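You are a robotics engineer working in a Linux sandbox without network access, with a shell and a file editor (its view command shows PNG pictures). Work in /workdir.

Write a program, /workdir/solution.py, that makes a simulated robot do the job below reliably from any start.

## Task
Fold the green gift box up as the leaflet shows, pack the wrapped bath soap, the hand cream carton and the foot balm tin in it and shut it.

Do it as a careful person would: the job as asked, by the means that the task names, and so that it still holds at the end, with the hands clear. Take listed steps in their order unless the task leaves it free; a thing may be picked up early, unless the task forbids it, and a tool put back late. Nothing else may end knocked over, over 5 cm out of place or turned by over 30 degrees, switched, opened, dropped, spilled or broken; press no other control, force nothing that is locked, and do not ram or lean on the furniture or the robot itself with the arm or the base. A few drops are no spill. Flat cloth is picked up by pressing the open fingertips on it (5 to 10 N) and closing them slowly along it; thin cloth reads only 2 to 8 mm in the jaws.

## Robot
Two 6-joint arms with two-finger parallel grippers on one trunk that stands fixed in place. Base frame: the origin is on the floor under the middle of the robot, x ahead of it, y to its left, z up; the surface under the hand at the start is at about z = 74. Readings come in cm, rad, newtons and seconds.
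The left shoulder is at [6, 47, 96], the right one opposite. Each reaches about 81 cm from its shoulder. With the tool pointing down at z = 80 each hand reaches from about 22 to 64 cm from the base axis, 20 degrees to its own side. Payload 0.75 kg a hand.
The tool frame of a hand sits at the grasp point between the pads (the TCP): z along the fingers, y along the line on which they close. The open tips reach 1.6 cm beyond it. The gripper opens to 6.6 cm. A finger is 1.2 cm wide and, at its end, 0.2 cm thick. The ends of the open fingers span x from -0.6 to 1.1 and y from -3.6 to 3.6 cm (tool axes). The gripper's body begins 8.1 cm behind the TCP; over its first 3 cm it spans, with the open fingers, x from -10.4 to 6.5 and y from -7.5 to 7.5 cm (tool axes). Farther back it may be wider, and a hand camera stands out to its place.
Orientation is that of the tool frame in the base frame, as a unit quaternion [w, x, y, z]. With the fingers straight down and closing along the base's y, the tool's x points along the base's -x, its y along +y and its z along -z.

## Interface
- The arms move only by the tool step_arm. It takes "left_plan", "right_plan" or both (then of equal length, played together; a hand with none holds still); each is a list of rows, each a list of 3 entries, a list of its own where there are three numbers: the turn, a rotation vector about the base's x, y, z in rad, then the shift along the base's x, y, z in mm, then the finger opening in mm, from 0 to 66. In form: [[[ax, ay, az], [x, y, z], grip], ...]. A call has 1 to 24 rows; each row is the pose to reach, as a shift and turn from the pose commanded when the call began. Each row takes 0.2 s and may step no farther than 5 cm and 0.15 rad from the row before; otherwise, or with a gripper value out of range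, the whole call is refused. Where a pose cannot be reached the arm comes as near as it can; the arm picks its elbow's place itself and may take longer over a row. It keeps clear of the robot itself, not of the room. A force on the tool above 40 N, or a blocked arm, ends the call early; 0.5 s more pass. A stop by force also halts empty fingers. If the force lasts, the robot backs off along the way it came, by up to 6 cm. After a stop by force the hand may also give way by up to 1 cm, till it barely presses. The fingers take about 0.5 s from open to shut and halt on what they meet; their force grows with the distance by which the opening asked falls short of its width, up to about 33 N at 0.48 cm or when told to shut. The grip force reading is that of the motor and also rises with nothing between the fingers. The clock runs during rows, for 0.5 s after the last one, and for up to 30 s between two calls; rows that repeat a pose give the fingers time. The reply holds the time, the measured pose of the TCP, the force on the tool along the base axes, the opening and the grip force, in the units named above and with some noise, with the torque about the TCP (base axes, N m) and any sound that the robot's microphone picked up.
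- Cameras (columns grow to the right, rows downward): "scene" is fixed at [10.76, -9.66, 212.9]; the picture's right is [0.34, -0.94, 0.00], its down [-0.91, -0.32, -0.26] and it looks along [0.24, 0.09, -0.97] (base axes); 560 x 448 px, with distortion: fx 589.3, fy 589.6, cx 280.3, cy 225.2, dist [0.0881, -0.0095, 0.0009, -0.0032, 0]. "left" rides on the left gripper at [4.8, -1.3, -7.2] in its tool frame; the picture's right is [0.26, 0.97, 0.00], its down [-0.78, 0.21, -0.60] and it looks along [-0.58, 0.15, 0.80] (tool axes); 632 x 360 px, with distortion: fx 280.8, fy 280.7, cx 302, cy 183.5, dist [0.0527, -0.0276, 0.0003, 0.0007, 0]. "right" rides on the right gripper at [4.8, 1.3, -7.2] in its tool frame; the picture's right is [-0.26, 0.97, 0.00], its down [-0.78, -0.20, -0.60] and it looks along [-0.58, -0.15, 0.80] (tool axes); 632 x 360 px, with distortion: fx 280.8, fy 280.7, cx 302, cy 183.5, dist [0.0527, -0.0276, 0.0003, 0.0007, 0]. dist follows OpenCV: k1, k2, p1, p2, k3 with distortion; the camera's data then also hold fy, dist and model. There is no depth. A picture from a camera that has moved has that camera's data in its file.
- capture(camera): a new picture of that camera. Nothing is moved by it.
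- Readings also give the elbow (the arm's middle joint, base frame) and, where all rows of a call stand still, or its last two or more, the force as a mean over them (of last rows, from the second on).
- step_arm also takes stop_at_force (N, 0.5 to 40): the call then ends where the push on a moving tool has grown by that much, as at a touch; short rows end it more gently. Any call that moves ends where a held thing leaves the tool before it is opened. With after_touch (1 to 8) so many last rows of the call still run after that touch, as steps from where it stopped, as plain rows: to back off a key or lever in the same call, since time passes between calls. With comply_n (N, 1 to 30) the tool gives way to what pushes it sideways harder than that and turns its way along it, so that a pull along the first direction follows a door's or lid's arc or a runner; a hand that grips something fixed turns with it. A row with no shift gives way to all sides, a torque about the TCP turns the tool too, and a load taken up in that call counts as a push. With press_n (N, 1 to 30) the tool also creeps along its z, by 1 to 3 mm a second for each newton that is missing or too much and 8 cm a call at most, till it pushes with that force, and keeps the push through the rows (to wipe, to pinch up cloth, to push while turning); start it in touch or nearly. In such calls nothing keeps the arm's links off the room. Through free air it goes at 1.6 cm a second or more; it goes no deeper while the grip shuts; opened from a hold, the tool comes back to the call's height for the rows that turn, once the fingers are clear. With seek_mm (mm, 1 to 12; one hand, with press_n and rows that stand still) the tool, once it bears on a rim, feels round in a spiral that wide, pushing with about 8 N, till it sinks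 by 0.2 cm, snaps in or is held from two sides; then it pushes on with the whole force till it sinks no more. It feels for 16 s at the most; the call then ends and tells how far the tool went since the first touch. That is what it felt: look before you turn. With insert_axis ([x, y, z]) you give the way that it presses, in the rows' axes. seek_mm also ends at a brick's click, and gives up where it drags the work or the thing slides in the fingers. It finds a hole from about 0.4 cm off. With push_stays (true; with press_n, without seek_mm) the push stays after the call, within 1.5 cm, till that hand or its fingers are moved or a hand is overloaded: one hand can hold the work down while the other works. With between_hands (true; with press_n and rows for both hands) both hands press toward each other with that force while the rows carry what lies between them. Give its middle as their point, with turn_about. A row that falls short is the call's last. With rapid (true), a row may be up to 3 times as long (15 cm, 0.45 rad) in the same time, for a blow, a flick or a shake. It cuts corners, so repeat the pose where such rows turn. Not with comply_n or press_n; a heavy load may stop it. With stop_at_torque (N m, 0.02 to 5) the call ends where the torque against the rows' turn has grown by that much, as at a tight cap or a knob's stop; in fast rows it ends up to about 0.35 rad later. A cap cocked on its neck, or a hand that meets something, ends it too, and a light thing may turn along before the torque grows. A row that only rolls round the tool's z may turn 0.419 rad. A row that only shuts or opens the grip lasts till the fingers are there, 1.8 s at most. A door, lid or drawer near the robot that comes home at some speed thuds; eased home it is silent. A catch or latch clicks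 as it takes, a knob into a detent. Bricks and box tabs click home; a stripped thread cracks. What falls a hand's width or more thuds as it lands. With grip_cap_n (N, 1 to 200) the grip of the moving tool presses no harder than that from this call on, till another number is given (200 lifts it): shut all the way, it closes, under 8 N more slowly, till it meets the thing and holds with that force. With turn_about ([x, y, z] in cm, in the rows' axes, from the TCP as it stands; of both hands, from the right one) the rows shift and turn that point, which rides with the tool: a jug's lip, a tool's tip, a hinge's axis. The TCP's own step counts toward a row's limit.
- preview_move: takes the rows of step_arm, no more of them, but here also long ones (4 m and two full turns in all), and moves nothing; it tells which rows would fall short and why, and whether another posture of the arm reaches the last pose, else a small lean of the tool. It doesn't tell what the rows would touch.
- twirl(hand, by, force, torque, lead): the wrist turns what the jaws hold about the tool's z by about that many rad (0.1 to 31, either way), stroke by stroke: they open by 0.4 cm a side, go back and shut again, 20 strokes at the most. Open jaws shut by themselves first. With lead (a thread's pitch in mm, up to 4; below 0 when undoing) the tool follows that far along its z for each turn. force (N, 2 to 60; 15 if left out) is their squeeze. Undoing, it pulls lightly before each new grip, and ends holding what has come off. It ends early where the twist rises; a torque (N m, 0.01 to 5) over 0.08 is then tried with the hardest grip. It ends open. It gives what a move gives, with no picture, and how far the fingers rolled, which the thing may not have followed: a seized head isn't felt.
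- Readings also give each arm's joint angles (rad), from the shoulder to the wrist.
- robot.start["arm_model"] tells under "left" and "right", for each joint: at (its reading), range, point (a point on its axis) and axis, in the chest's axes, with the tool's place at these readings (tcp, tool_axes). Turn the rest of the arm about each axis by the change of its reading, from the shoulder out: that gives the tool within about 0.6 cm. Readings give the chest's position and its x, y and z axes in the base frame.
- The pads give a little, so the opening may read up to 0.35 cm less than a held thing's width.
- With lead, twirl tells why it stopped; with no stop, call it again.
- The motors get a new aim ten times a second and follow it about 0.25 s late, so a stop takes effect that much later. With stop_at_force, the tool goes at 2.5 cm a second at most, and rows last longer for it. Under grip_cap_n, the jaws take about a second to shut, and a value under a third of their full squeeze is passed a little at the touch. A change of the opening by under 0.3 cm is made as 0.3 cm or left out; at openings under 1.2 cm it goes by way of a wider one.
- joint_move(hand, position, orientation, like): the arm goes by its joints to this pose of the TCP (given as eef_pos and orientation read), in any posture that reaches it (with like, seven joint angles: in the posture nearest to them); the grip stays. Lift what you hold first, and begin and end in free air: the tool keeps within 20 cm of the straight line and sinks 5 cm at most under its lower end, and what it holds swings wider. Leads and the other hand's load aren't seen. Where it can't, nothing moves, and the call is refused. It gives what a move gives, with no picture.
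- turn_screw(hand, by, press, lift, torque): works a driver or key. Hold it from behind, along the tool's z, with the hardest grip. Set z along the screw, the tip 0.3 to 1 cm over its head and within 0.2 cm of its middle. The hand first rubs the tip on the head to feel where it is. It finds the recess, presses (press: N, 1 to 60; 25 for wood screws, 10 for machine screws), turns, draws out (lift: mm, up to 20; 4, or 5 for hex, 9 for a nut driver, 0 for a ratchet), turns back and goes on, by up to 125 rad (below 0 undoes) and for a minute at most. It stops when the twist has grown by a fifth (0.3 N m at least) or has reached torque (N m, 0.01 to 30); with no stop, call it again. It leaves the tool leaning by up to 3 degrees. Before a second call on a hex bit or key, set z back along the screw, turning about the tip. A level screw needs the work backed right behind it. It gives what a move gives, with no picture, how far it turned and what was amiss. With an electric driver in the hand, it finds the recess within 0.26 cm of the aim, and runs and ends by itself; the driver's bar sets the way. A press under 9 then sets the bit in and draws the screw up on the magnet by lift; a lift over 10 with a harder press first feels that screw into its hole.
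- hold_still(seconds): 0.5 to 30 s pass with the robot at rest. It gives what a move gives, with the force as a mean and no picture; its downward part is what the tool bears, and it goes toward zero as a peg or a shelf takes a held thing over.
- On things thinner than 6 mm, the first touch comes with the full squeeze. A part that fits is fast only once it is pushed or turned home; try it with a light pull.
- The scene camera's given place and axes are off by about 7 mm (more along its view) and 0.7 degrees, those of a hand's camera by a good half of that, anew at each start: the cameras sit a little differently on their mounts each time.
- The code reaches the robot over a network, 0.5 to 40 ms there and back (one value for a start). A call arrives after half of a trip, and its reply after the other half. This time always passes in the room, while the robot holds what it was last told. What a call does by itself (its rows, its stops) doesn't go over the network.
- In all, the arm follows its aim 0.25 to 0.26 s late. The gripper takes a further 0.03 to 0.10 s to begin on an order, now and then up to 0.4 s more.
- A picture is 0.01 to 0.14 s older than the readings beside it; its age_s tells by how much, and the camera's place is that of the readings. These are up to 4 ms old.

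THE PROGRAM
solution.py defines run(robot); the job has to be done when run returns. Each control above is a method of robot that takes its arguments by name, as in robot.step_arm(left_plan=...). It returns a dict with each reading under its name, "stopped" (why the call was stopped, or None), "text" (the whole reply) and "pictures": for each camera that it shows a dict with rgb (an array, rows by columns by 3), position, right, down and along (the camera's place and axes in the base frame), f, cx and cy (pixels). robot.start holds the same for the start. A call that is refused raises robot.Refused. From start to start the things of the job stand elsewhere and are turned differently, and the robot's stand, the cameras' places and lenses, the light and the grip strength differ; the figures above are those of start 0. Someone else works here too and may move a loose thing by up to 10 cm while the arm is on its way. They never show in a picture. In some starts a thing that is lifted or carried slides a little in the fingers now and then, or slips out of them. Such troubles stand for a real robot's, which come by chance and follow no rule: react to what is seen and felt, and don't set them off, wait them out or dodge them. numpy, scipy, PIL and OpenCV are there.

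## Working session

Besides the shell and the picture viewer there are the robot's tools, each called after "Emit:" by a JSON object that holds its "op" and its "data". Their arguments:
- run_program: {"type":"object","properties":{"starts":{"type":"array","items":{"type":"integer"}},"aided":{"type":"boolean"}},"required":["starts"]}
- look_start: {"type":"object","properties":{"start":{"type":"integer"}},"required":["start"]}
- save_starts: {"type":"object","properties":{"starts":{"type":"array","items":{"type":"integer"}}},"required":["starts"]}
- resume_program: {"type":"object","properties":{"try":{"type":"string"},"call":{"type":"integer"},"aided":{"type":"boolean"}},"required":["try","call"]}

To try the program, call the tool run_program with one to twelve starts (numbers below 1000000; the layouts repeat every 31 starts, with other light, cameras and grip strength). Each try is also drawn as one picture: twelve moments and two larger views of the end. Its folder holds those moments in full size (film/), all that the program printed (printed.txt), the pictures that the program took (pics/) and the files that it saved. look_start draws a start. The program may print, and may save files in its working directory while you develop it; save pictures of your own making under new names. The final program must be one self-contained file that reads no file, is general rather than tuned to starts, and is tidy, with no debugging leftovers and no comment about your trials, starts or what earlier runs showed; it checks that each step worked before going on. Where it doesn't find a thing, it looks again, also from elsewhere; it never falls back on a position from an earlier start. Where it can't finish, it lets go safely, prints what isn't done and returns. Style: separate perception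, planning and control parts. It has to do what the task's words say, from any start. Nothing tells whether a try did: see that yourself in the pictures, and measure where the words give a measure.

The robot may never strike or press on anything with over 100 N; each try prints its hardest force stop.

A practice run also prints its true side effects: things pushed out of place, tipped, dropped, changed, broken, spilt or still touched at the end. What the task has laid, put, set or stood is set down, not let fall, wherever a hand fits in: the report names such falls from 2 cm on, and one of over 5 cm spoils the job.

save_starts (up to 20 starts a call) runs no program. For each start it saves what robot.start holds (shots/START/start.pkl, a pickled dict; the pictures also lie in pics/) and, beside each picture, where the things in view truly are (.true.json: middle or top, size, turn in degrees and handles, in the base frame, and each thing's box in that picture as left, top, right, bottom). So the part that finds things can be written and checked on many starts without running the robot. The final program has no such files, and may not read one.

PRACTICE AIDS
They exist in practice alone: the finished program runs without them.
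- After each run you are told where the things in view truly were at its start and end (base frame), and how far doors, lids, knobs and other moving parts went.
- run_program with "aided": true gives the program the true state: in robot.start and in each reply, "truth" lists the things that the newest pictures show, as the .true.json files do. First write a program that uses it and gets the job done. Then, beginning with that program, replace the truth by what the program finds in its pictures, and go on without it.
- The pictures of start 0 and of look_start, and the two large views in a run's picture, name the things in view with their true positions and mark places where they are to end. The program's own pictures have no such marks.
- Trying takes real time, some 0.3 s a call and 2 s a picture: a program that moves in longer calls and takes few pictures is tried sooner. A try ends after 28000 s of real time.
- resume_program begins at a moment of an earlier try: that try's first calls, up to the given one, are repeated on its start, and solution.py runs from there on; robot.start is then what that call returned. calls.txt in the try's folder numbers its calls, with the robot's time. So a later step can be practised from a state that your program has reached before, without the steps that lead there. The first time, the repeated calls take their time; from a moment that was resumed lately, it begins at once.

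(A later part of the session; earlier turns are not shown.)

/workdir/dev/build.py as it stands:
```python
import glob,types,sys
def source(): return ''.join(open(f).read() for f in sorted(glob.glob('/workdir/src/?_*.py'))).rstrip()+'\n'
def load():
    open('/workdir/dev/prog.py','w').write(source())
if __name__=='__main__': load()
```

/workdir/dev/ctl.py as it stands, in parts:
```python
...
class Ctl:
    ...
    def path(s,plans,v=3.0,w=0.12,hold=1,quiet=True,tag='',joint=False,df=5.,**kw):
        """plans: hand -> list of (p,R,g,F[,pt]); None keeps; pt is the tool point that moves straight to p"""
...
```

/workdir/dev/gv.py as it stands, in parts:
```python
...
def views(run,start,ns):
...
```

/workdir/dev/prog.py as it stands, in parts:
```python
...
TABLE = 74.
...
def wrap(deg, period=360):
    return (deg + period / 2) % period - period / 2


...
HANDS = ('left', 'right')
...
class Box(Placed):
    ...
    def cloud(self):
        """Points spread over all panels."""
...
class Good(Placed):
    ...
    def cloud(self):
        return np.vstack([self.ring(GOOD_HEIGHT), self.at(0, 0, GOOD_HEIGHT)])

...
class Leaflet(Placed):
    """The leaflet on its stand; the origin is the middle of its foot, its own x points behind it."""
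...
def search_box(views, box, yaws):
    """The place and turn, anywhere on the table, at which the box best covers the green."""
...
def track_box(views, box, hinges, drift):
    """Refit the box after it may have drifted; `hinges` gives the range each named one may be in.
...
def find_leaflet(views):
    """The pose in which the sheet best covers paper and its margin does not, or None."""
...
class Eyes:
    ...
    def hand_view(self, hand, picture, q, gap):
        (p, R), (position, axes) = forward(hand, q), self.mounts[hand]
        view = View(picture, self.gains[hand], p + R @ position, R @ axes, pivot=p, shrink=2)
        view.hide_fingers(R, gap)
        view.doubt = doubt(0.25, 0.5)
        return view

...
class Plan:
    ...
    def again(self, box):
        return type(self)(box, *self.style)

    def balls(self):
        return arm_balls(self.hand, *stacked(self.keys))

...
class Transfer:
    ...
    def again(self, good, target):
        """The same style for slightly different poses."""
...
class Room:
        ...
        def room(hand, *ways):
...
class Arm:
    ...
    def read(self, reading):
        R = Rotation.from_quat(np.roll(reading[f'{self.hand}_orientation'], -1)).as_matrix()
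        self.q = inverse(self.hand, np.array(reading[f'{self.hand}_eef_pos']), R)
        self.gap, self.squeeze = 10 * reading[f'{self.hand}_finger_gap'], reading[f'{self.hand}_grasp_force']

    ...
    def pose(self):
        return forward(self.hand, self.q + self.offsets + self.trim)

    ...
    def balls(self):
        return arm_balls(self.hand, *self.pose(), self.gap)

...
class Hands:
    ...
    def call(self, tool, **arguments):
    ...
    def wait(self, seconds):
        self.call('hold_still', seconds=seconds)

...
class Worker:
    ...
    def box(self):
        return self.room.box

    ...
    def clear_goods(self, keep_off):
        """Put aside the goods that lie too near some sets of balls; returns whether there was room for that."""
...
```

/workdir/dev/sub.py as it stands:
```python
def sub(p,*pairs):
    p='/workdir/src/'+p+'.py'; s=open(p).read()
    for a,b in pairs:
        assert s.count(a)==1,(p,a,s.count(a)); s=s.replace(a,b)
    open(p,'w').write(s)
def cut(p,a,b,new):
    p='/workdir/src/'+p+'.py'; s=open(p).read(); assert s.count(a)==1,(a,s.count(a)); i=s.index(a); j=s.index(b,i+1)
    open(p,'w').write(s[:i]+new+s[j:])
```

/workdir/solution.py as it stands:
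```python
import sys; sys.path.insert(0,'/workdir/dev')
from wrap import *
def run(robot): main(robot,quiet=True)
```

```bash
cd /workdir; cat > tmp/e.py <<'EOF'
import sys; sys.path.insert(0,'dev')
from sub import sub
sub('g_job',('''            reversed_ = search_box(views, found, wrap(found.pose[2] + np.arange(135, 226, 5), 360))
            room.box, wrong = min((track_box(views[:1], box, {}, 2) for box in (found, reversed_)), key=lambda f: f[1])
''','''            about_face = search_box(views, found, wrap(found.pose[2] + np.arange(135, 226, 5), 360))
            fits = [track_box(views[:1], box, {}, 2) for box in (found, about_face)]
            room.box, wrong = min(fits, key=lambda fit: fit[1])
'''),
('''find_leaflet(views) or Leaflet(300, 0, 0)''','''find_leaflet(views) or NO_LEAFLET'''),
('''FAR_RIGHT = np.array([58., -32., TABLE])
''','''FAR_RIGHT = np.array([58., -32., TABLE])
NO_LEAFLET = Leaflet(300, 0, 0)  # out of every arm's way
'''),
('''        views += [self.eyes.hand_view(hand, picture, q + room.offsets[hand], 66) for hand, q, picture in (*shots, beyond)]
''','''        views += [self.eyes.hand_view(hand, shot, q + room.offsets[hand], 66) for hand, q, shot in (*shots, beyond)]
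'''))
sub('d_plan',('''            for hand, heading, tilt, roll in itertools.product(HANDS, range(0, 360, 30), (0, 20, 40), (0, 90, 180, 270)):
''','''            styles = itertools.product(HANDS, range(0, 360, 30), (0, 20, 40), (0, 90, 180, 270))
            for hand, heading, tilt, roll in styles:
'''))
sub('f_skills',('''        if not self.clear_goods([balls for box in sweep for balls in ((box.cloud()[::2], 1.), plan.again(box).balls())]):
''','''        swept = [balls for box in sweep for balls in ((box.cloud()[::2], 1.), plan.again(box).balls())]
        if not self.clear_goods(swept):
'''))
EOF
python3 tmp/e.py; python3 dev/build.py; awk 'length>120{print FILENAME": "FNR": "length}' src/*.py; cat > dev/lint.py <<'EOF'
import ast,re,collections
src=open('/workdir/dev/prog.py').read(); t=ast.parse(src)
loads=collections.Counter()
for n in ast.walk(t):
    if isinstance(n,ast.Name) and isinstance(n.ctx,ast.Load): loads[n.id]+=1
    if isinstance(n,ast.Attribute) and isinstance(n.ctx,ast.Load): loads[n.attr]+=1
for n in ast.walk(t):
    if isinstance(n,(ast.FunctionDef,ast.ClassDef)) and not loads[n.name] and not n.name.startswith('__'): print('unused def',n.name)
    if isinstance(n,(ast.Import,ast.ImportFrom)):
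        for a in n.names:
            if not loads[a.asname or a.name]: print('unused import',a.name)
    if isinstance(n,ast.Attribute) and isinstance(n.ctx,ast.Store) and not loads[n.attr]: print('unused attr',n.attr,n.lineno)
    if isinstance(n,ast.Name) and isinstance(n.ctx,ast.Store) and not loads[n.id] and n.id!='_': print('unused name',n.id,n.lineno)
for f in ast.walk(t):
    if isinstance(f,ast.FunctionDef):
        L={n.id for n in ast.walk(f) if isinstance(n,ast.Name) and isinstance(n.ctx,ast.Load)}
        S={n.id for n in ast.walk(f) if isinstance(n,ast.Name) and isinstance(n.ctx,ast.Store)}|{a.arg for a in f.args.args}
        u=S-L-{'_','self','cls'}
        if u: print('local',f.name,u)
EOF
python3 dev/lint.py; wc dev/prog.py; grep -n "def .*:$" -A1 dev/prog.py | grep -v '"""' | grep -c def
```

```text
unused def run
unused def wait
  2411  14382 120354 dev/prog.py
237
```

```bash
cd /workdir; cat > tmp/e.py <<'EOF'
import sys; sys.path.insert(0,'dev')
from sub import sub
sub('e_control',('''    def wait(self, seconds):
        self.call('hold_still', seconds=seconds)

''',''))
EOF
python3 tmp/e.py; python3 dev/build.py; python3 dev/lint.py; cp dev/prog.py solution.py; cp solution.py tmp/solution_148.py; rm -rf src_148; cp -r src src_148; python3 -c "import solution"
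```

```text
unused def run
```

Emit:
{"op": "run_program", "data": {"starts": [408,409,410,411,412,413,414,415,416,417,418,419]}}

```text
start 408: the program ran to its end; ended at 1308 s after 715 calls; force stops 0; side effects: none; picture: runs/148_start408/film.png
truly, at the start (base frame, cm): green gift box middle [38.0, 3.6, 74.1], turned 27.0 degrees; wrapped bath soap middle [50.9, -31.3, 75.1], turned -172.0 degrees; green gift box inside top [37.9, 3.8, 74.3], turned 27.0 degrees; hand cream carton middle [37.6, -39.4, 75.1], turned 121.0 degrees; foot balm tin middle [40.6, -24.5, 75.1], turned 101.0 degrees; green gift box back wall middle [32.9, 13.7, 74.1], turned to -0.0 degrees (shut 90.0, open 0.0); green gift box left side middle [27.0, -1.9, 74.1], turned to 0.0 degrees (shut 90.0, open 0.0); green gift box left back ear middle [21.9, 8.1, 74.1], turned to 0.0 degrees (shut 90.0, open 0.0); green gift box right side middle [49.0, 9.1, 74.1], turned to -0.0 degrees (shut 90.0, open 0.0); green gift box front wall middle [43.1, -6.5, 74.1], turned to -0.0 degrees (shut 90.0, open 0.0); green gift box right back ear middle [43.9, 19.2, 74.1], turned to 0.0 degrees (shut 90.0, open 0.0); green gift box left front ear middle [32.0, -12.0, 74.1], turned to -0.0 degrees (shut 90.0, open 0.0); green gift box wall top middle [44.4, -9.2, 74.1], turned to -0.0 degrees (shut 90.0, open 0.0); green gift box lid middle [28.1, 23.4, 74.1], turned to -0.0 degrees (shut 90.0, open 0.0); green gift box right front ear middle [54.0, -0.9, 74.1], turned to -0.0 degrees (shut 90.0, open 0.0); green gift box inner wall middle [45.7, -11.8, 74.1], turned to -0.0 degrees (shut 90.0, open 0.0)
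truly, at the end (base frame, cm): green gift box middle [37.0, -0.1, 74.1], turned -8.0 degrees; green gift box wall top middle [35.9, -8.4, 79.5], turned to 86.3 degrees (shut 90.0, open 0.0); green gift box front wall middle [35.8, -8.7, 76.8], turned to 89.5 degrees (shut 90.0, open 0.0); green gift box inner wall middle [35.9, -8.0, 76.9], turned to 92.9 degrees (shut 90.0, open 0.0); green gift box back wall middle [38.3, 8.6, 76.8], turned to 88.0 degrees (shut 90.0, open 0.0); green gift box lid flap middle [36.0, -7.5, 76.6], turned to 85.6 degrees (shut 90.0, open 0.0)
truly, parts that move: green gift box back wall turns from 90 (shut) to 0 (open) degrees: -0 at the start, -1 to 90.5 on the way, 88 at the end; green gift box left side turns from 90 (shut) to 0 (open) degrees: 0 at the start, 0 to 145.2 on the way, 89.6 at the end; green gift box left back ear turns from 90 (shut) to 0 (open) degrees: 0 at the start, -24.4 to 159.2 on the way, 89.5 at the end; green gift box right side turns from 90 (shut) to 0 (open) degrees: -0 at the start, -0 to 144.1 on the way, 89.6 at the end; green gift box front wall turns from 90 (shut) to 0 (open) degrees: -0 at the start, -0.1 to 90.6 on the way, 89.5 at the end; green gift box right back ear turns from 90 (shut) to 0 (open) degrees: 0 at the start, -21.3 to 158.6 on the way, 89.3 at the end; green gift box left front ear turns from 90 (shut) to 0 (open) degrees: -0 at the start, -24.4 to 160.6 on the way, 89.6 at the end; green gift box wall top turns from 90 (shut) to 0 (open) degrees: -0 at the start, -0.1 to 88.1 on the way, 86.3 at the end
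Trying again: the lid has sprung open.
The box is folded, packed and shut.

start 409: the program ran to its end; ended at 1304 s after 727 calls; force stops 0; side effects: none; picture: runs/148_start409/film.png
truly, at the start (base frame, cm): green gift box middle [40.2, 26.2, 74.1], turned 16.0 degrees; wrapped bath soap middle [45.4, -5.7, 75.1], turned 22.0 degrees; green gift box inside top [40.2, 26.3, 74.3], turned 16.0 degrees; hand cream carton middle [28.1, -1.1, 75.1], turned 148.0 degrees; foot balm tin middle [34.6, -12.2, 75.1], turned 27.0 degrees; green gift box back wall middle [37.2, 37.1, 74.1], turned to -0.0 degrees (shut 90.0, open 0.0); green gift box right back ear middle [49.0, 40.3, 74.1], turned to 0.0 degrees (shut 90.0, open 0.0); green gift box right side middle [52.1, 29.5, 74.1], turned to 0.0 degrees (shut 90.0, open 0.0); leaflet middle [67.7, 31.5, 87.3], turned -88.0 degrees; green gift box lid middle [34.3, 47.5, 74.1], turned to 0.0 degrees (shut 90.0, open 0.0); green gift box right lid wing middle [45.0, 50.8, 74.1], turned to 0.0 degrees (shut 90.0, open 0.0); green gift box left back ear middle [25.3, 33.7, 74.1], turned to 0.0 degrees (shut 90.0, open 0.0); green gift box left front ear middle [31.4, 12.0, 74.1], turned to -0.0 degrees (shut 90.0, open 0.0); green gift box left side middle [28.4, 22.8, 74.1], turned to 0.0 degrees (shut 90.0, open 0.0); green gift box inner wall middle [44.9, 9.5, 74.1], turned to -0.0 degrees (shut 90.0, open 0.0); green gift box front wall middle [43.3, 15.2, 74.1], turned to -0.0 degrees (shut 90.0, open 0.0)
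truly, at the end (base frame, cm): green gift box middle [36.4, -0.3, 74.1], turned -8.0 degrees; wrapped bath soap middle [38.4, -3.3, 75.4], turned 82.0 degrees; green gift box wall top middle [35.1, -8.5, 79.5], turned to 87.2 degrees (shut 90.0, open 0.0); leaflet middle [67.7, 31.5, 87.3], turned -88.0 degrees; green gift box front wall middle [35.1, -8.9, 76.8], turned to 89.5 degrees (shut 90.0, open 0.0); green gift box right front ear middle [41.8, -9.5, 76.8], turned to 89.6 degrees (shut 90.0, open 0.0); green gift box inner wall middle [35.2, -8.2, 76.9], turned to 92.0 degrees (shut 90.0, open 0.0); green gift box back wall middle [37.6, 8.4, 76.8], turned to 88.2 degrees (shut 90.0, open 0.0); green gift box lid flap middle [35.3, -7.7, 76.6], turned to 85.8 degrees (shut 90.0, open 0.0)
truly, parts that move: green gift box back wall turns from 90 (shut) to 0 (open) degrees: -0 at the start, -1.2 to 90.6 on the way, 88.2 at the end; green gift box right back ear turns from 90 (shut) to 0 (open) degrees: 0 at the start, -27.6 to 159 on the way, 89.5 at the end; green gift box right side turns from 90 (shut) to 0 (open) degrees: 0 at the start, 0 to 146.3 on the way, 89.6 at the end; green gift box lid turns from 90 (shut) to 0 (open) degrees: 0 at the start, -0.6 to 94.1 on the way, 94.1 at the end; green gift box right lid wing turns from 90 (shut) to 0 (open) degrees: 0 at the start, 0 to 161.8 on the way, 88.8 at the end; green gift box left back ear turns from 90 (shut) to 0 (open) degrees: 0 at the start, -31.5 to 159.3 on the way, 89.5 at the end; green gift box left front ear turns from 90 (shut) to 0 (open) degrees: -0 at the start, -31.6 to 161.2 on the way, 89.6 at the end; green gift box left side turns from 90 (shut) to 0 (open) degrees: 0 at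 the start, 0 to 146.7 on the way, 89.6 at the end
The box is folded, packed and shut.

start 410: the program ran to its end; ended at 1510 s after 894 calls; force stops 3, the hardest at 40 N; side effects: none; picture: runs/148_start410/film.png
truly, at the start (base frame, cm): green gift box middle [27.5, 19.8, 74.1], turned 26.0 degrees; wrapped bath soap middle [26.1, -13.7, 75.1], turned 9.0 degrees; green gift box inside top [27.4, 19.9, 74.3], turned 26.0 degrees; hand cream carton middle [33.0, -6.4, 75.1], turned -1.0 degrees; foot balm tin middle [45.3, -5.1, 75.1], turned -60.0 degrees; green gift box right side middle [38.6, 25.1, 74.1], turned to 0.0 degrees (shut 90.0, open 0.0); green gift box right front ear middle [43.4, 15.0, 74.1], turned to -0.0 degrees (shut 90.0, open 0.0); green gift box inner wall middle [34.9, 4.2, 74.1], turned to -0.0 degrees (shut 90.0, open 0.0); green gift box front wall middle [32.4, 9.6, 74.1], turned to -0.0 degrees (shut 90.0, open 0.0); green gift box wall top middle [33.7, 6.9, 74.1], turned to -0.0 degrees (shut 90.0, open 0.0); green gift box left front ear middle [21.3, 4.3, 74.1], turned to -0.0 degrees (shut 90.0, open 0.0); green gift box right back ear middle [33.7, 35.3, 74.1], turned to 0.0 degrees (shut 90.0, open 0.0); leaflet middle [60.9, 27.7, 87.3], turned -86.0 degrees; green gift box back wall middle [22.6, 30.0, 74.1], turned to -0.0 degrees (shut 90.0, open 0.0); green gift box left side middle [16.4, 14.5, 74.1], turned to 0.0 degrees (shut 90.0, open 0.0); green gift box right lid wing middle [27.9, 44.9, 74.1], turned to 0.0 degrees (shut 90.0, open 0.0)
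truly, at the end (base frame, cm): green gift box middle [41.2, -0.7, 74.1], turned 21.0 degrees; wrapped bath soap middle [44.4, -2.2, 75.4], turned -69.0 degrees; foot balm tin middle [41.1, 4.3, 75.4], turned -124.0 degrees; leaflet middle [60.9, 27.7, 87.3], turned -86.0 degrees; green gift box wall top middle [44.2, -8.5, 79.5], turned to 86.8 degrees (shut 90.0, open 0.0); green gift box right back ear middle [44.4, 9.6, 76.8], turned to 89.5 degrees (shut 90.0, open 0.0); green gift box back wall middle [38.0, 7.5, 76.8], turned to 87.7 degrees (shut 90.0, open 0.0); green gift box front wall middle [44.3, -8.8, 76.8], turned to 89.5 degrees (shut 90.0, open 0.0); green gift box inner wall middle [44.1, -8.1, 76.9], turned to 92.4 degrees (shut 90.0, open 0.0); green gift box lid flap middle [43.9, -7.7, 76.6], turned to 85.2 degrees (shut 90.0, open 0.0)
truly, parts that move: green gift box right side turns from 90 (shut) to 0 (open) degrees: 0 at the start, 0 to 146 on the way, 89.7 at the end; green gift box right front ear turns from 90 (shut) to 0 (open) degrees: -0 at the start, -26.3 to 156.8 on the way, 89.6 at the end; green gift box inner wall turns from 90 (shut) to 0 (open) degrees: -0 at the start, -0 to 111.1 on the way, 92.4 at the end; green gift box front wall turns from 90 (shut) to 0 (open) degrees: -0 at the start, -0.1 to 90.5 on the way, 89.5 at the end; green gift box wall top turns from 90 (shut) to 0 (open) degrees: -0 at the start, -0.1 to 96.3 on the way, 86.8 at the end; green gift box left front ear turns from 90 (shut) to 0 (open) degrees: -0 at the start, -10.1 to 161.1 on the way, 89.6 at the end; green gift box right back ear turns from 90 (shut) to 0 (open) degrees: 0 at the start, -26.3 to 157.7 on the way, 89.5 at the end; green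 gift box back wall turns from 90 (shut) to 0 (open) degrees: -0 at the start, -0.9 to 90.7 on the way, 87.7 at the end
Trying again: a move was stopped: stopped in row 6 (left hand): the force on the tool passed its limit at 40 N (the readings are from after the stop); the commanded pose is now the measured one.
Trying again: a move was stopped: stopped in row 2 (right hand): the force on the tool passed its limit at 40 N (the readings are from after the stop); the commanded pose is now the measured one.
Trying again: the inner wall did not come down.
Trying again: a move was stopped: stopped in row 10 (left hand): the force on the tool passed its limit at 40 N (the readings are from after the stop); the commanded pose is now the measured one.
The box is folded, packed and shut.

start 411: the program ran to its end; ended at 1460 s after 824 calls; force stops 2, the hardest at 40 N; side effects: none; picture: runs/148_start411/film.png
truly, at the start (base frame, cm): green gift box middle [31.1, 22.9, 74.1], turned 2.0 degrees; wrapped bath soap middle [57.0, -13.3, 75.1], turned 51.0 degrees; green gift box inside top [31.1, 23.1, 74.3], turned 2.0 degrees; hand cream carton middle [27.3, -12.6, 75.1], turned 58.0 degrees; foot balm tin middle [37.2, 0.1, 75.1], turned -174.0 degrees; green gift box right side middle [43.4, 23.3, 74.1], turned to 0.0 degrees (shut 90.0, open 0.0); green gift box right back ear middle [43.0, 34.6, 74.1], turned to 0.0 degrees (shut 90.0, open 0.0); green gift box back wall middle [30.7, 34.2, 74.1], turned to -0.0 degrees (shut 90.0, open 0.0); leaflet middle [62.9, 27.7, 87.3], turned -91.0 degrees; green gift box right front ear middle [43.7, 12.1, 74.1], turned to -0.0 degrees (shut 90.0, open 0.0); green gift box inner wall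 middle [31.7, 5.7, 74.1], turned to -0.0 degrees (shut 90.0, open 0.0); green gift box right lid wing middle [41.6, 45.7, 74.1], turned to 0.0 degrees (shut 90.0, open 0.0); green gift box front wall middle [31.5, 11.6, 74.1], turned to -0.0 degrees (shut 90.0, open 0.0); green gift box lid middle [30.3, 45.0, 74.1], turned to 0.0 degrees (shut 90.0, open 0.0); green gift box wall top middle [31.6, 8.6, 74.1], turned to -0.0 degrees (shut 90.0, open 0.0); green gift box left side middle [18.8, 22.5, 74.1], turned to 0.0 degrees (shut 90.0, open 0.0)
truly, at the end (base frame, cm): green gift box middle [38.6, -1.7, 74.1], turned 12.0 degrees; wrapped bath soap middle [41.4, -2.8, 75.4], turned 102.0 degrees; foot balm tin middle [39.2, 3.8, 75.4], turned 154.0 degrees; leaflet middle [62.9, 27.7, 87.3], turned -91.0 degrees; green gift box wall top middle [40.2, -9.9, 79.5], turned to 84.7 degrees (shut 90.0, open 0.0); green gift box front wall middle [40.3, -10.2, 76.8], turned to 89.5 degrees (shut 90.0, open 0.0); green gift box inner wall middle [40.2, -9.5, 76.9], turned to 94.5 degrees (shut 90.0, open 0.0); green gift box lid flap middle [40.1, -9.1, 76.6], turned to 85.4 degrees (shut 90.0, open 0.0); green gift box right front ear middle [46.8, -8.5, 76.8], turned to 89.6 degrees (shut 90.0, open 0.0); green gift box back wall middle [36.8, 6.9, 76.8], turned to 87.9 degrees (shut 90.0, open 0.0); green gift box right back ear middle [43.5, 7.8, 76.8], turned to 89.5 degrees (shut 90.0, open 0.0)
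truly, parts that move: green gift box right side turns from 90 (shut) to 0 (open) degrees: 0 at the start, 0 to 145.7 on the way, 89.7 at the end; green gift box right back ear turns from 90 (shut) to 0 (open) degrees: 0 at the start, -25.5 to 158.5 on the way, 89.5 at the end; green gift box back wall turns from 90 (shut) to 0 (open) degrees: -0 at the start, -1.7 to 90.6 on the way, 87.9 at the end; green gift box right front ear turns from 90 (shut) to 0 (open) degrees: -0 at the start, -25.6 to 160.8 on the way, 89.6 at the end; green gift box inner wall turns from 90 (shut) to 0 (open) degrees: -0 at the start, -0.1 to 115.4 on the way, 94.5 at the end; green gift box right lid wing turns from 90 (shut) to 0 (open) degrees: 0 at the start, 0 to 160.2 on the way, 90.5 at the end; green gift box front wall turns from 90 (shut) to 0 (open) degrees: -0 at the start, -0.1 to 90.5 on the way, 89.5 at the end; green gift box lid turns from 90 (shut) to 0 (open) degrees: 0 at the start, -0.8 to 94.4 on the way, 94.4 at the end
Trying again: a move was stopped: stopped in row 7 (left hand): the force on the tool passed its limit at 40 N (the readings are from after the stop); the commanded pose is now the measured one.
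Trying again: a move was stopped: stopped in row 11 (left hand): the force on the tool passed its limit at 40 N (the readings are from after the stop); the commanded pose is now the measured one.
The box is folded, packed and shut.

start 412: the program ran to its end; ended at 1304 s after 702 calls; force stops 1, the hardest at 40 N; side effects: none; picture: runs/148_start412/film.png
truly, at the start (base frame, cm): green gift box middle [42.3, 9.1, 74.1], turned -9.0 degrees; wrapped bath soap middle [57.8, -26.6, 75.1], turned -98.0 degrees; green gift box inside top [42.3, 9.2, 74.3], turned -9.0 degrees; hand cream carton middle [44.4, -17.0, 75.1], turned 7.0 degrees; foot balm tin middle [37.0, -38.7, 75.1], turned -144.0 degrees; green gift box inner wall middle [39.6, -8.0, 74.1], turned to -0.0 degrees (shut 90.0, open 0.0); green gift box left front ear middle [28.4, -0.1, 74.1], turned to -0.0 degrees (shut 90.0, open 0.0); green gift box left side middle [30.1, 11.0, 74.1], turned to 0.0 degrees (shut 90.0, open 0.0); green gift box wall top middle [40.0, -5.1, 74.1], turned to -0.0 degrees (shut 90.0, open 0.0); green gift box front wall middle [40.5, -2.1, 74.1], turned to -0.0 degrees (shut 90.0, open 0.0); green gift box left back ear middle [31.9, 22.1, 74.1], turned to 0.0 degrees (shut 90.0, open 0.0); green gift box right front ear middle [52.7, -4.0, 74.1], turned to -0.0 degrees (shut 90.0, open 0.0); green gift box back wall middle [44.0, 20.3, 74.1], turned to -0.0 degrees (shut 90.0, open 0.0); green gift box right side middle [54.4, 7.1, 74.1], turned to 0.0 degrees (shut 90.0, open 0.0); green gift box left lid wing middle [34.6, 33.0, 74.1], turned to 0.0 degrees (shut 90.0, open 0.0); green gift box right back ear middle [56.2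, 18.3, 74.1], turned to 0.0 degrees (shut 90.0, open 0.0)
truly, at the end (base frame, cm): green gift box middle [35.9, 0.4, 74.1], turned -7.0 degrees; wrapped bath soap middle [38.2, -2.2, 75.4], turned -97.0 degrees; foot balm tin middle [38.3, 5.4, 75.4], turned -119.0 degrees; green gift box wall top middle [34.8, -7.9, 79.5], turned to 85.3 degrees (shut 90.0, open 0.0); green gift box front wall middle [34.8, -8.2, 76.8], turned to 89.5 degrees (shut 90.0, open 0.0); green gift box right front ear middle [41.5, -8.7, 76.8], turned to 89.6 degrees (shut 90.0, open 0.0); green gift box back wall middle [37.0, 9.1, 76.8], turned to 88.4 degrees (shut 90.0, open 0.0); green gift box inner wall middle [34.9, -7.5, 76.9], turned to 93.9 degrees (shut 90.0, open 0.0); green gift box lid flap middle [34.9, -7.1, 76.6], turned to 86.0 degrees (shut 90.0, open 0.0); green gift box right back ear middle [43.6, 7.8, 76.8], turned to 89.5 degrees (shut 90.0, open 0.0)
truly, parts that move: green gift box inner wall turns from 90 (shut) to 0 (open) degrees: -0 at the start, -0.1 to 107.8 on the way, 93.9 at the end; green gift box left front ear turns from 90 (shut) to 0 (open) degrees: -0 at the start, -25.5 to 160.3 on the way, 89.6 at the end; green gift box left side turns from 90 (shut) to 0 (open) degrees: 0 at the start, 0 to 144.8 on the way, 89.6 at the end; green gift box wall top turns from 90 (shut) to 0 (open) degrees: -0 at the start, -0.1 to 92.3 on the way, 85.3 at the end; green gift box front wall turns from 90 (shut) to 0 (open) degrees: -0 at the start, -0.1 to 90.9 on the way, 89.5 at the end; green gift box left back ear turns from 90 (shut) to 0 (open) degrees: 0 at the start, -25.4 to 161.3 on the way, 89.5 at the end; green gift box right front ear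 turns from 90 (shut) to 0 (open) degrees: -0 at the start, -25.4 to 159.3 on the way, 89.6 at the end; green gift box back wall turns from 90 (shut) to 0 (open) degrees: -0 at the start, -0.7 to 90.5 on the way, 88.4 at the end
Trying again: a move was stopped: stopped in row 11 (left hand): the force on the tool passed its limit at 40 N (the readings are from after the stop); the commanded pose is now the measured one.
The box is folded, packed and shut.

start 413: the program ran to its end; ended at 1442 s after 811 calls; force stops 4, the hardest at 44 N; side effects: none; picture: runs/148_start413/film.png
truly, at the start (base frame, cm): green gift box middle [48.7, -2.7, 74.1], turned 17.0 degrees; wrapped bath soap middle [24.2, -23.0, 75.1], turned -16.0 degrees; green gift box inside top [48.6, -2.5, 74.3], turned 17.0 degrees; hand cream carton middle [23.7, -12.9, 75.1], turned -51.0 degrees; foot balm tin middle [36.2, -25.9, 75.1], turned -175.0 degrees; green gift box left back ear middle [33.7, 4.6, 74.2], turned to 0.0 degrees (shut 90.0, open 0.0); green gift box left lid wing middle [31.4, 15.7, 74.2], turned to 0.0 degrees (shut 90.0, open 0.0); green gift box left side middle [36.9, -6.2, 74.1], turned to -0.0 degrees (shut 90.0, open 0.0); green gift box back wall middle [45.4, 8.2, 74.1], turned to 0.0 degrees (shut 90.0, open 0.0); green gift box left front ear middle [40.1, -17.0, 74.2], turned to -0.0 degrees (shut 90.0, open 0.0); green gift box lid middle [42.3, 18.5, 74.1], turned to -0.0 degrees (shut 90.0, open 0.0); green gift box inner wall middle [53.6, -19.2, 74.1], turned to 0.0 degrees (shut 90.0, open 0.0); green gift box lid flap middle [39.4, 28.5, 74.1], turned to 0.0 degrees (shut 90.0, open 0.0); green gift box wall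 top middle [52.8, -16.4, 74.1], turned to 0.0 degrees (shut 90.0, open 0.0); green gift box front wall middle [51.9, -13.5, 74.1], turned to -0.0 degrees (shut 90.0, open 0.0); green gift box right back ear middle [57.2, 11.7, 74.1], turned to 0.0 degrees (shut 90.0, open 0.0)
truly, at the end (base frame, cm): green gift box wall top middle [35.9, -8.2, 79.5], turned to 82.7 degrees (shut 90.0, open 0.0); green gift box back wall middle [37.6, 8.9, 76.8], turned to 87.6 degrees (shut 90.0, open 0.0); green gift box front wall middle [35.8, -8.5, 76.8], turned to 89.5 degrees (shut 90.0, open 0.0); green gift box lid flap middle [36.0, -7.3, 77.0], turned to 86.7 degrees (shut 90.0, open 0.0)
truly, parts that move: green gift box left back ear turns from 90 (shut) to 0 (open) degrees: 0 at the start, -14.4 to 159.8 on the way, 89.5 at the end; green gift box left lid wing turns from 90 (shut) to 0 (open) degrees: 0 at the start, -0.1 to 159 on the way, 89.6 at the end; green gift box left side turns from 90 (shut) to 0 (open) degrees: -0 at the start, -0 to 141.5 on the way, 89.6 at the end; green gift box back wall turns from 90 (shut) to 0 (open) degrees: 0 at the start, -0.9 to 90.5 on the way, 87.6 at the end; green gift box left front ear turns from 90 (shut) to 0 (open) degrees: -0 at the start, -14.5 to 159.3 on the way, 89.6 at the end; green gift box lid turns from 90 (shut) to 0 (open) degrees: -0 at the start, -0.7 to 94.3 on the way, 93.1 at the end; green gift box inner wall turns from 90 (shut) to 0 (open) degrees: 0 at the start, -0.1 to 119.1 on the way, 96.5 at the end; green gift box lid flap turns from 90 (shut) to 0 (open) degrees: 0 at the start, 0 to 133.3 on the way, 86.7 at the end
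Trying again: a move was stopped: stopped in row 2 (left hand): the force on the tool passed its limit at 40 N (the readings are from after the stop); the commanded pose is now the measured one.
Trying again: a move was stopped: stopped in row 10 (left hand): the force on the tool passed its limit at 40 N (the readings are from after the stop); the commanded pose is now the measured one.
Trying again: a move was stopped: stopped in row 7 (left hand): the force on the tool passed its limit at 40 N (the readings are from after the stop); the commanded pose is now the measured one.
Trying again: a move was stopped: stopped in row 2 (left hand): the force on the tool passed its limit at 44 N (the readings are from after the stop); the commanded pose is now the measured one.
The box is folded, packed and shut.

start 414: the program ran to its end; ended at 1323 s after 719 calls; force stops 0; side effects: none; picture: runs/148_start414/film.png
truly, at the start (base frame, cm): green gift box middle [44.0, 5.3, 74.1], turned -17.0 degrees; wrapped bath soap middle [31.0, -33.9, 75.1], turned -1.0 degrees; green gift box inside top [44.0, 5.5, 74.3], turned -17.0 degrees; hand cream carton middle [45.4, -21.4, 75.1], turned -162.0 degrees; foot balm tin middle [42.1, -38.8, 75.1], turned -55.0 degrees; green gift box left front ear middle [28.9, -1.8, 74.1], turned to -0.0 degrees (shut 90.0, open 0.0); green gift box left side middle [32.2, 8.9, 74.1], turned to 0.0 degrees (shut 90.0, open 0.0); green gift box front wall middle [40.6, -5.5, 74.1], turned to -0.0 degrees (shut 90.0, open 0.0); green gift box wall top middle [39.8, -8.4, 74.1], turned to -0.0 degrees (shut 90.0, open 0.0); green gift box inner wall middle [38.9, -11.2, 74.1], turned to -0.0 degrees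 (shut 90.0, open 0.0); green gift box left back ear middle [35.5, 19.7, 74.1], turned to 0.0 degrees (shut 90.0, open 0.0); green gift box back wall middle [47.3, 16.2, 74.1], turned to -0.0 degrees (shut 90.0, open 0.0); green gift box right front ear middle [52.4, -9.0, 74.1], turned to -0.0 degrees (shut 90.0, open 0.0); green gift box right side middle [55.7, 1.7, 74.1], turned to 0.0 degrees (shut 90.0, open 0.0); green gift box right back ear middle [59.0, 12.5, 74.1], turned to 0.0 degrees (shut 90.0, open 0.0); green gift box left lid wing middle [39.8, 30.1, 74.1], turned to 0.0 degrees (shut 90.0, open 0.0)
truly, at the end (base frame, cm): green gift box middle [37.1, -0.7, 74.1], turned -8.0 degrees; wrapped bath soap middle [39.3, -3.2, 75.4], turned 82.0 degrees; foot balm tin middle [39.4, 4.3, 75.4], turned -117.0 degrees; green gift box wall top middle [35.9, -8.9, 79.5], turned to 87.2 degrees (shut 90.0, open 0.0); green gift box front wall middle [35.8, -9.3, 76.8], turned to 89.5 degrees (shut 90.0, open 0.0); green gift box right front ear middle [42.5, -9.9, 76.8], turned to 89.6 degrees (shut 90.0, open 0.0); green gift box inner wall middle [35.9, -8.6, 76.9], turned to 92.0 degrees (shut 90.0, open 0.0); green gift box lid flap middle [36.0, -8.1, 76.7], turned to 85.6 degrees (shut 90.0, open 0.0); green gift box back wall middle [38.4, 8.0, 76.8], turned to 87.7 degrees (shut 90.0, open 0.0)
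truly, parts that move: green gift box left front ear turns from 90 (shut) to 0 (open) degrees: -0 at the start, -18.1 to 159.8 on the way, 89.6 at the end; green gift box left side turns from 90 (shut) to 0 (open) degrees: 0 at the start, 0 to 142.9 on the way, 89.7 at the end; green gift box front wall turns from 90 (shut) to 0 (open) degrees: -0 at the start, -0.1 to 91.2 on the way, 89.5 at the end; green gift box wall top turns from 90 (shut) to 0 (open) degrees: -0 at the start, -0.1 to 98.2 on the way, 87.2 at the end; green gift box inner wall turns from 90 (shut) to 0 (open) degrees: -0 at the start, -0.1 to 108.7 on the way, 92 at the end; green gift box left back ear turns from 90 (shut) to 0 (open) degrees: 0 at the start, -18.1 to 159.4 on the way, 89.5 at the end; green gift box back wall turns from 90 (shut) to 0 (open) degrees: -0 at the start, -0.9 to 90.6 on the way, 87.7 at the end; green gift box right front ear turns from 90 (shut) to 0 (open) degrees: -0 at the start, -19.9 to 159.4 on the way, 89.6 at the end
The box is folded, packed and shut.

start 415: the program ran to its end; ended at 1271 s after 705 calls; force stops 0; side effects: none; picture: runs/148_start415/film.png
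truly, at the start (base frame, cm): green gift box middle [43.4, 11.3, 74.1], turned 27.0 degrees; wrapped bath soap middle [48.5, -22.2, 75.1], turned 102.0 degrees; green gift box inside top [43.3, 11.5, 74.3], turned 27.0 degrees; hand cream carton middle [33.1, -23.8, 75.1], turned -127.0 degrees; foot balm tin middle [39.7, -37.0, 75.1], turned 114.0 degrees; green gift box left side middle [32.4, 5.7, 74.1], turned to 0.0 degrees (shut 90.0, open 0.0); green gift box left back ear middle [27.3, 15.7, 74.1], turned to 0.0 degrees (shut 90.0, open 0.0); green gift box left front ear middle [37.5, -4.3, 74.1], turned to -0.0 degrees (shut 90.0, open 0.0); green gift box back wall middle [38.2, 21.4, 74.1], turned to -0.0 degrees (shut 90.0, open 0.0); green gift box front wall middle [48.5, 1.2, 74.1], turned to -0.0 degrees (shut 90.0, open 0.0); green gift box left lid wing middle [23.1, 26.2, 74.1], turned to 0.0 degrees (shut 90.0, open 0.0); green gift box wall top middle [49.9, -1.4, 74.1], turned to -0.0 degrees (shut 90.0, open 0.0); green gift box inner wall middle [51.2, -4.0, 74.1], turned to -0.0 degrees (shut 90.0, open 0.0); green gift box lid middle [33.3, 31.0, 74.1], turned to -0.0 degrees (shut 90.0, open 0.0); green gift box right side middle [54.3, 16.9, 74.1], turned to 0.0 degrees (shut 90.0, open 0.0); green gift box right back ear middle [49.2, 26.9, 74.1], turned to 0.0 degrees (shut 90.0, open 0.0)
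truly, at the end (base frame, cm): green gift box middle [35.1, 0.8, 74.1], turned -5.0 degrees; wrapped bath soap middle [37.7, -1.7, 75.4], turned 85.0 degrees; foot balm tin middle [37.2, 6.0, 75.4], turned 140.0 degrees; green gift box wall top middle [34.4, -7.5, 79.5], turned to 83.9 degrees (shut 90.0, open 0.0); green gift box back wall middle [35.9, 9.5, 76.8], turned to 87.7 degrees (shut 90.0, open 0.0); green gift box front wall middle [34.4, -7.8, 76.8], turned to 89.5 degrees (shut 90.0, open 0.0); green gift box inner wall middle [34.5, -7.1, 76.9], turned to 95.2 degrees (shut 90.0, open 0.0); green gift box right front ear middle [41.1, -8.1, 76.8], turned to 89.6 degrees (shut 90.0, open 0.0); green gift box lid flap middle [34.5, -6.7, 76.8], turned to 85.8 degrees (shut 90.0, open 0.0); green gift box right back ear middle [42.6, 8.5, 76.8], turned to 89.5 degrees (shut 90.0, open 0.0)
truly, parts that move: green gift box left side turns from 90 (shut) to 0 (open) degrees: 0 at the start, 0 to 139.4 on the way, 89.6 at the end; green gift box left back ear turns from 90 (shut) to 0 (open) degrees: 0 at the start, -7.3 to 159.3 on the way, 89.5 at the end; green gift box left front ear turns from 90 (shut) to 0 (open) degrees: -0 at the start, -10.6 to 160.5 on the way, 89.6 at the end; green gift box back wall turns from 90 (shut) to 0 (open) degrees: -0 at the start, -1.6 to 90.5 on the way, 87.7 at the end; green gift box front wall turns from 90 (shut) to 0 (open) degrees: -0 at the start, -0.1 to 92.5 on the way, 89.5 at the end; green gift box left lid wing turns from 90 (shut) to 0 (open) degrees: 0 at the start, 0 to 159.5 on the way, 90.5 at the end; green gift box wall top turns from 90 (shut) to 0 (open) degrees: -0 at the start, -0.1 to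 84.9 on the way, 83.9 at the end; green gift box inner wall turns from 90 (shut) to 0 (open) degrees: -0 at the start, -0.1 to 120.7 on the way, 95.2 at the end
The box is folded, packed and shut.

start 416: the program ran to its end; ended at 1308 s after 707 calls; force stops 0; side effects: none; picture: runs/148_start416/film.png
truly, at the start (base frame, cm): green gift box middle [43.3, 13.4, 74.1], turned 31.0 degrees; wrapped bath soap middle [64.1, -19.5, 75.1], turned 84.0 degrees; green gift box inside top [43.2, 13.5, 74.3], turned 31.0 degrees; hand cream carton middle [46.1, -29.9, 75.1], turned -151.0 degrees; foot balm tin middle [61.6, -8.4, 75.1], turned 7.0 degrees; green gift box left side middle [32.7, 7.1, 74.1], turned to 0.0 degrees (shut 90.0, open 0.0); green gift box left back ear middle [26.9, 16.7, 74.1], turned to 0.0 degrees (shut 90.0, open 0.0); green gift box left front ear middle [38.5, -2.6, 74.1], turned to -0.0 degrees (shut 90.0, open 0.0); green gift box back wall middle [37.5, 23.1, 74.1], turned to -0.0 degrees (shut 90.0, open 0.0); green gift box left lid wing middle [22.1, 26.9, 74.1], turned to 0.0 degrees (shut 90.0, open 0.0); green gift box front wall middle [49.1, 3.7, 74.1], turned to -0.0 degrees (shut 90.0, open 0.0); green gift box inner wall middle [52.2, -1.4, 74.1], turned to -0.0 degrees (shut 90.0, open 0.0); green gift box wall top middle [50.7, 1.1, 74.1], turned to -0.0 degrees (shut 90.0, open 0.0); green gift box lid middle [31.9, 32.4, 74.1], turned to 0.0 degrees (shut 90.0, open 0.0); green gift box right side middle [53.8, 19.7, 74.1], turned to 0.0 degrees (shut 90.0, open 0.0); green gift box right back ear middle [48.0, 29.4, 74.1], turned to 0.0 degrees (shut 90.0, open 0.0)
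truly, at the end (base frame, cm): green gift box middle [37.5, 0.2, 74.1], turned -9.0 degrees; wrapped bath soap middle [39.4, -3.1, 75.4], turned 81.0 degrees; green gift box wall top middle [36.2, -8.0, 79.5], turned to 83.8 degrees (shut 90.0, open 0.0); green gift box front wall middle [36.1, -8.3, 76.8], turned to 89.5 degrees (shut 90.0, open 0.0); green gift box inner wall middle [36.2, -7.6, 76.9], turned to 95.4 degrees (shut 90.0, open 0.0); green gift box right front ear middle [42.8, -9.0, 76.8], turned to 89.6 degrees (shut 90.0, open 0.0); green gift box back wall middle [38.8, 8.9, 76.8], turned to 87.6 degrees (shut 90.0, open 0.0); green gift box lid flap middle [36.3, -7.2, 77.1], turned to 87.0 degrees (shut 90.0, open 0.0); green gift box right back ear middle [45.4, 7.4, 76.8], turned to 89.5 degrees (shut 90.0, open 0.0)
truly, parts that move: green gift box left side turns from 90 (shut) to 0 (open) degrees: 0 at the start, 0 to 142.7 on the way, 89.6 at the end; green gift box left back ear turns from 90 (shut) to 0 (open) degrees: 0 at the start, -17.6 to 159.4 on the way, 89.5 at the end; green gift box left front ear turns from 90 (shut) to 0 (open) degrees: -0 at the start, -17.6 to 161.3 on the way, 89.6 at the end; green gift box back wall turns from 90 (shut) to 0 (open) degrees: -0 at the start, -1.1 to 90.6 on the way, 87.6 at the end; green gift box left lid wing turns from 90 (shut) to 0 (open) degrees: 0 at the start, 0 to 160.7 on the way, 90.3 at the end; green gift box front wall turns from 90 (shut) to 0 (open) degrees: -0 at the start, -0.1 to 91.9 on the way, 89.5 at the end; green gift box inner wall turns from 90 (shut) to 0 (open) degrees: -0 at the start, -0.1 to 120.4 on the way, 95.4 at the end; green gift box wall top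 turns from 90 (shut) to 0 (open) degrees: -0 at the start, -0.1 to 84.7 on the way, 83.8 at the end
The box is folded, packed and shut.

start 417: the program ran to its end; ended at 1263 s after 687 calls; force stops 0; side effects: none; picture: runs/148_start417/film.png
truly, at the start (base frame, cm): green gift box middle [34.3, 4.1, 74.1], turned -22.0 degrees; wrapped bath soap middle [55.7, -23.9, 75.1], turned 14.0 degrees; green gift box inside top [34.4, 4.3, 74.3], turned -22.0 degrees; hand cream carton middle [28.6, -36.2, 75.1], turned -99.0 degrees; foot balm tin middle [24.2, -26.7, 75.1], turned 179.0 degrees; green gift box front wall middle [30.1, -6.4, 74.1], turned to -0.0 degrees (shut 90.0, open 0.0); green gift box wall top middle [29.0, -9.2, 74.1], turned to -0.0 degrees (shut 90.0, open 0.0); green gift box left side middle [22.9, 8.7, 74.1], turned to 0.0 degrees (shut 90.0, open 0.0); green gift box left front ear middle [18.7, -1.8, 74.1], turned to -0.0 degrees (shut 90.0, open 0.0); green gift box inner wall middle [27.9, -11.9, 74.1], turned to -0.0 degrees (shut 90.0, open 0.0); green gift box right side middle [45.7, -0.5, 74.1], turned to 0.0 degrees (shut 90.0, open 0.0); green gift box right front ear middle [41.5, -10.9, 74.1], turned to -0.0 degrees (shut 90.0, open 0.0); green gift box back wall middle [38.5, 14.6, 74.1], turned to -0.0 degrees (shut 90.0, open 0.0); green gift box left back ear middle [27.1, 19.1, 74.1], turned to 0.0 degrees (shut 90.0, open 0.0); green gift box right back ear middle [49.9, 10.0, 74.1], turned to 0.0 degrees (shut 90.0, open 0.0); green gift box lid middle [42.6, 24.6, 74.1], turned to 0.0 degrees (shut 90.0, open 0.0)
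truly, at the end (base frame, cm): green gift box middle [35.3, 0.4, 74.1], turned -8.0 degrees; wrapped bath soap middle [37.5, -2.5, 75.4], turned 82.0 degrees; foot balm tin middle [37.8, 5.4, 75.4], turned 100.0 degrees; green gift box wall top middle [34.2, -7.9, 79.5], turned to 85.9 degrees (shut 90.0, open 0.0); green gift box front wall middle [34.1, -8.2, 76.8], turned to 89.5 degrees (shut 90.0, open 0.0); green gift box right front ear middle [40.9, -8.8, 76.8], turned to 89.6 degrees (shut 90.0, open 0.0); green gift box back wall middle [36.5, 9.1, 76.8], turned to 87.7 degrees (shut 90.0, open 0.0); green gift box inner wall middle [34.2, -7.5, 76.9], turned to 93.3 degrees (shut 90.0, open 0.0); green gift box lid flap middle [34.3, -7.1, 76.9], turned to 86.2 degrees (shut 90.0, open 0.0); green gift box right back ear middle [43.1, 7.7, 76.8], turned to 89.5 degrees (shut 90.0, open 0.0)
truly, parts that move: green gift box front wall turns from 90 (shut) to 0 (open) degrees: -0 at the start, -0.1 to 90.6 on the way, 89.5 at the end; green gift box wall top turns from 90 (shut) to 0 (open) degrees: -0 at the start, -0.1 to 86.3 on the way, 85.9 at the end; green gift box left side turns from 90 (shut) to 0 (open) degrees: 0 at the start, 0 to 156.4 on the way, 89.6 at the end; green gift box left front ear turns from 90 (shut) to 0 (open) degrees: -0 at the start, -62 to 163.4 on the way, 89.6 at the end; green gift box inner wall turns from 90 (shut) to 0 (open) degrees: -0 at the start, -0.1 to 112.4 on the way, 93.3 at the end; green gift box right side turns from 90 (shut) to 0 (open) degrees: 0 at the start, 0 to 144.8 on the way, 89.6 at the end; green gift box right front ear turns from 90 (shut) to 0 (open) degrees: -0 at the start, -23.4 to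 158 on the way, 89.6 at the end; green gift box back wall turns from 90 (shut) to 0 (open) degrees: -0 at the start, -1 to 90.5 on the way, 87.7 at the end
The box is folded, packed and shut.

start 418: the program ran to its end; ended at 1527 s after 833 calls; force stops 2, the hardest at 40 N; side effects: none; picture: runs/148_start418/film.png
truly, at the start (base frame, cm): green gift box middle [28.3, 12.0, 74.1], turned 22.0 degrees; wrapped bath soap middle [25.7, -20.5, 75.1], turned 105.0 degrees; green gift box inside top [28.2, 12.2, 74.3], turned 22.0 degrees; hand cream carton middle [33.7, -14.7, 75.1], turned 97.0 degrees; foot balm tin middle [29.5, -33.4, 75.1], turned -138.0 degrees; green gift box front wall middle [32.5, 1.5, 74.1], turned to -0.0 degrees (shut 90.0, open 0.0); green gift box wall top middle [33.6, -1.3, 74.1], turned to -0.0 degrees (shut 90.0, open 0.0); green gift box left front ear middle [21.0, -3.0, 74.1], turned to -0.0 degrees (shut 90.0, open 0.0); green gift box inner wall middle [34.7, -4.0, 74.1], turned to -0.0 degrees (shut 90.0, open 0.0); green gift box left side middle [16.8, 7.5, 74.1], turned to 0.0 degrees (shut 90.0, open 0.0); green gift box right front ear middle [43.9, 6.1, 74.1], turned to -0.0 degrees (shut 90.0, open 0.0); green gift box right side middle [39.7, 16.6, 74.1], turned to 0.0 degrees (shut 90.0, open 0.0); green gift box back wall middle [24.1, 22.6, 74.1], turned to -0.0 degrees (shut 90.0, open 0.0); green gift box right back ear middle [35.5, 27.1, 74.1], turned to 0.0 degrees (shut 90.0, open 0.0); green gift box lid middle [20.1, 32.6, 74.1], turned to -0.0 degrees (shut 90.0, open 0.0)
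truly, at the end (base frame, cm): green gift box middle [35.7, 1.2, 74.1], turned -3.0 degrees; wrapped bath soap middle [38.3, -1.4, 75.4], turned 87.0 degrees; foot balm tin middle [37.9, 6.3, 75.4], turned -154.0 degrees; green gift box wall top middle [35.3, -7.1, 79.5], turned to 82.8 degrees (shut 90.0, open 0.0); green gift box back wall middle [36.2, 10.0, 76.8], turned to 87.7 degrees (shut 90.0, open 0.0); green gift box front wall middle [35.3, -7.5, 76.8], turned to 89.5 degrees (shut 90.0, open 0.0); green gift box inner wall middle [35.3, -6.7, 76.9], turned to 96.4 degrees (shut 90.0, open 0.0); green gift box right front ear middle [42.0, -7.4, 76.8], turned to 89.6 degrees (shut 90.0, open 0.0); green gift box lid flap middle [35.4, -6.3, 76.8], turned to 85.8 degrees (shut 90.0, open 0.0); green gift box right back ear middle [42.9, 9.2, 76.8], turned to 89.5 degrees (shut 90.0, open 0.0)
truly, parts that move: green gift box front wall turns from 90 (shut) to 0 (open) degrees: -0 at the start, -0.1 to 91.5 on the way, 89.5 at the end; green gift box wall top turns from 90 (shut) to 0 (open) degrees: -0 at the start, -0.1 to 83.9 on the way, 82.8 at the end; green gift box left front ear turns from 90 (shut) to 0 (open) degrees: -0 at the start, -12.2 to 161.1 on the way, 89.6 at the end; green gift box inner wall turns from 90 (shut) to 0 (open) degrees: -0 at the start, -0.1 to 119.7 on the way, 96.4 at the end; green gift box left side turns from 90 (shut) to 0 (open) degrees: 0 at the start, 0 to 140.6 on the way, 89.6 at the end; green gift box right front ear turns from 90 (shut) to 0 (open) degrees: -0 at the start, -15.6 to 159.7 on the way, 89.6 at the end; green gift box right side turns from 90 (shut) to 0 (open) degrees: 0 at the start, 0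 to 141.9 on the way, 89.6 at the end; green gift box back wall turns from 90 (shut) to 0 (open) degrees: -0 at the start, -1.3 to 90.6 on the way, 87.7 at the end
Trying again: a move was stopped: stopped in row 7 (left hand): the force on the tool passed its limit at 40 N (the readings are from after the stop); the commanded pose is now the measured one.
Trying again: a move was stopped: stopped in row 14 (left hand): the force on the tool passed its limit at 40 N (the readings are from after the stop); the commanded pose is now the measured one.
The box is folded, packed and shut.

start 419: the program ran to its end; ended at 1567 s after 834 calls; force stops 1, the hardest at 40 N; side effects: none; picture: runs/148_start419/film.png
truly, at the start (base frame, cm): green gift box middle [32.6, 18.7, 74.1], turned -18.0 degrees; wrapped bath soap middle [37.0, -9.0, 75.1], turned 169.0 degrees; green gift box inside top [32.6, 18.9, 74.3], turned -18.0 degrees; hand cream carton middle [24.8, -13.8, 75.1], turned 60.0 degrees; foot balm tin middle [38.5, -23.0, 75.1], turned -1.0 degrees; green gift box inner wall middle [27.1, 2.4, 74.1], turned to -0.0 degrees (shut 90.0, open 0.0); green gift box front wall middle [29.0, 8.0, 74.1], turned to -0.0 degrees (shut 90.0, open 0.0); green gift box wall top middle [28.0, 5.1, 74.1], turned to -0.0 degrees (shut 90.0, open 0.0); green gift box right front ear middle [40.7, 4.2, 74.1], turned to -0.0 degrees (shut 90.0, open 0.0); green gift box right side middle [44.2, 14.9, 74.1], turned to 0.0 degrees (shut 90.0, open 0.0); green gift box left side middle [20.9, 22.6, 74.1], turned to 0.0 degrees (shut 90.0, open 0.0); green gift box back wall middle [36.1, 29.5, 74.1], turned to -0.0 degrees (shut 90.0, open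 0.0); green gift box left front ear middle [17.3, 11.9, 74.1], turned to -0.0 degrees (shut 90.0, open 0.0); green gift box right back ear middle [47.8, 25.5, 74.1], turned to 0.0 degrees (shut 90.0, open 0.0); green gift box left back ear middle [24.4, 33.3, 74.1], turned to 0.0 degrees (shut 90.0, open 0.0); green gift box lid middle [39.5, 39.7, 74.1], turned to 0.0 degrees (shut 90.0, open 0.0)
truly, at the end (base frame, cm): green gift box middle [39.8, -1.6, 74.1], turned -4.0 degrees; wrapped bath soap middle [42.5, -4.0, 75.4], turned 86.0 degrees; foot balm tin middle [42.3, 3.6, 75.4], turned -62.0 degrees; green gift box wall top middle [39.1, -9.9, 79.5], turned to 83.9 degrees (shut 90.0, open 0.0); green gift box front wall middle [39.1, -10.2, 76.8], turned to 89.5 degrees (shut 90.0, open 0.0); green gift box inner wall middle [39.2, -9.5, 76.9], turned to 95.3 degrees (shut 90.0, open 0.0); green gift box lid flap middle [39.2, -9.1, 76.6], turned to 85.8 degrees (shut 90.0, open 0.0); green gift box right front ear middle [45.9, -10.4, 76.8], turned to 89.6 degrees (shut 90.0, open 0.0); green gift box back wall middle [40.4, 7.2, 76.8], turned to 88.2 degrees (shut 90.0, open 0.0); green gift box right back ear middle [47.1, 6.3, 76.8], turned to 89.5 degrees (shut 90.0, open 0.0)
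truly, parts that move: green gift box inner wall turns from 90 (shut) to 0 (open) degrees: -0 at the start, -0.1 to 120.1 on the way, 95.3 at the end; green gift box front wall turns from 90 (shut) to 0 (open) degrees: -0 at the start, -0.1 to 91.5 on the way, 89.5 at the end; green gift box wall top turns from 90 (shut) to 0 (open) degrees: -0 at the start, -0.1 to 84.9 on the way, 83.9 at the end; green gift box right front ear turns from 90 (shut) to 0 (open) degrees: -0 at the start, -19.1 to 161.5 on the way, 89.6 at the end; green gift box right side turns from 90 (shut) to 0 (open) degrees: 0 at the start, 0 to 143.3 on the way, 89.6 at the end; green gift box left side turns from 90 (shut) to 0 (open) degrees: 0 at the start, 0 to 144.9 on the way, 89.6 at the end; green gift box back wall turns from 90 (shut) to 0 (open) degrees: -0 at the start, -1 to 90.5 on the way, 88.2 at the end; green gift box left front ear turns from 90 (shut) to 0 (open) degrees: -0 at the start, -23.3 to 161.7 on the way, 89.6 at the end
Trying again: a move was stopped: stopped in row 6 (left hand): the force on the tool passed its limit at 40 N (the readings are from after the stop); the commanded pose is now the measured one.
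The box is folded, packed and shut.
```

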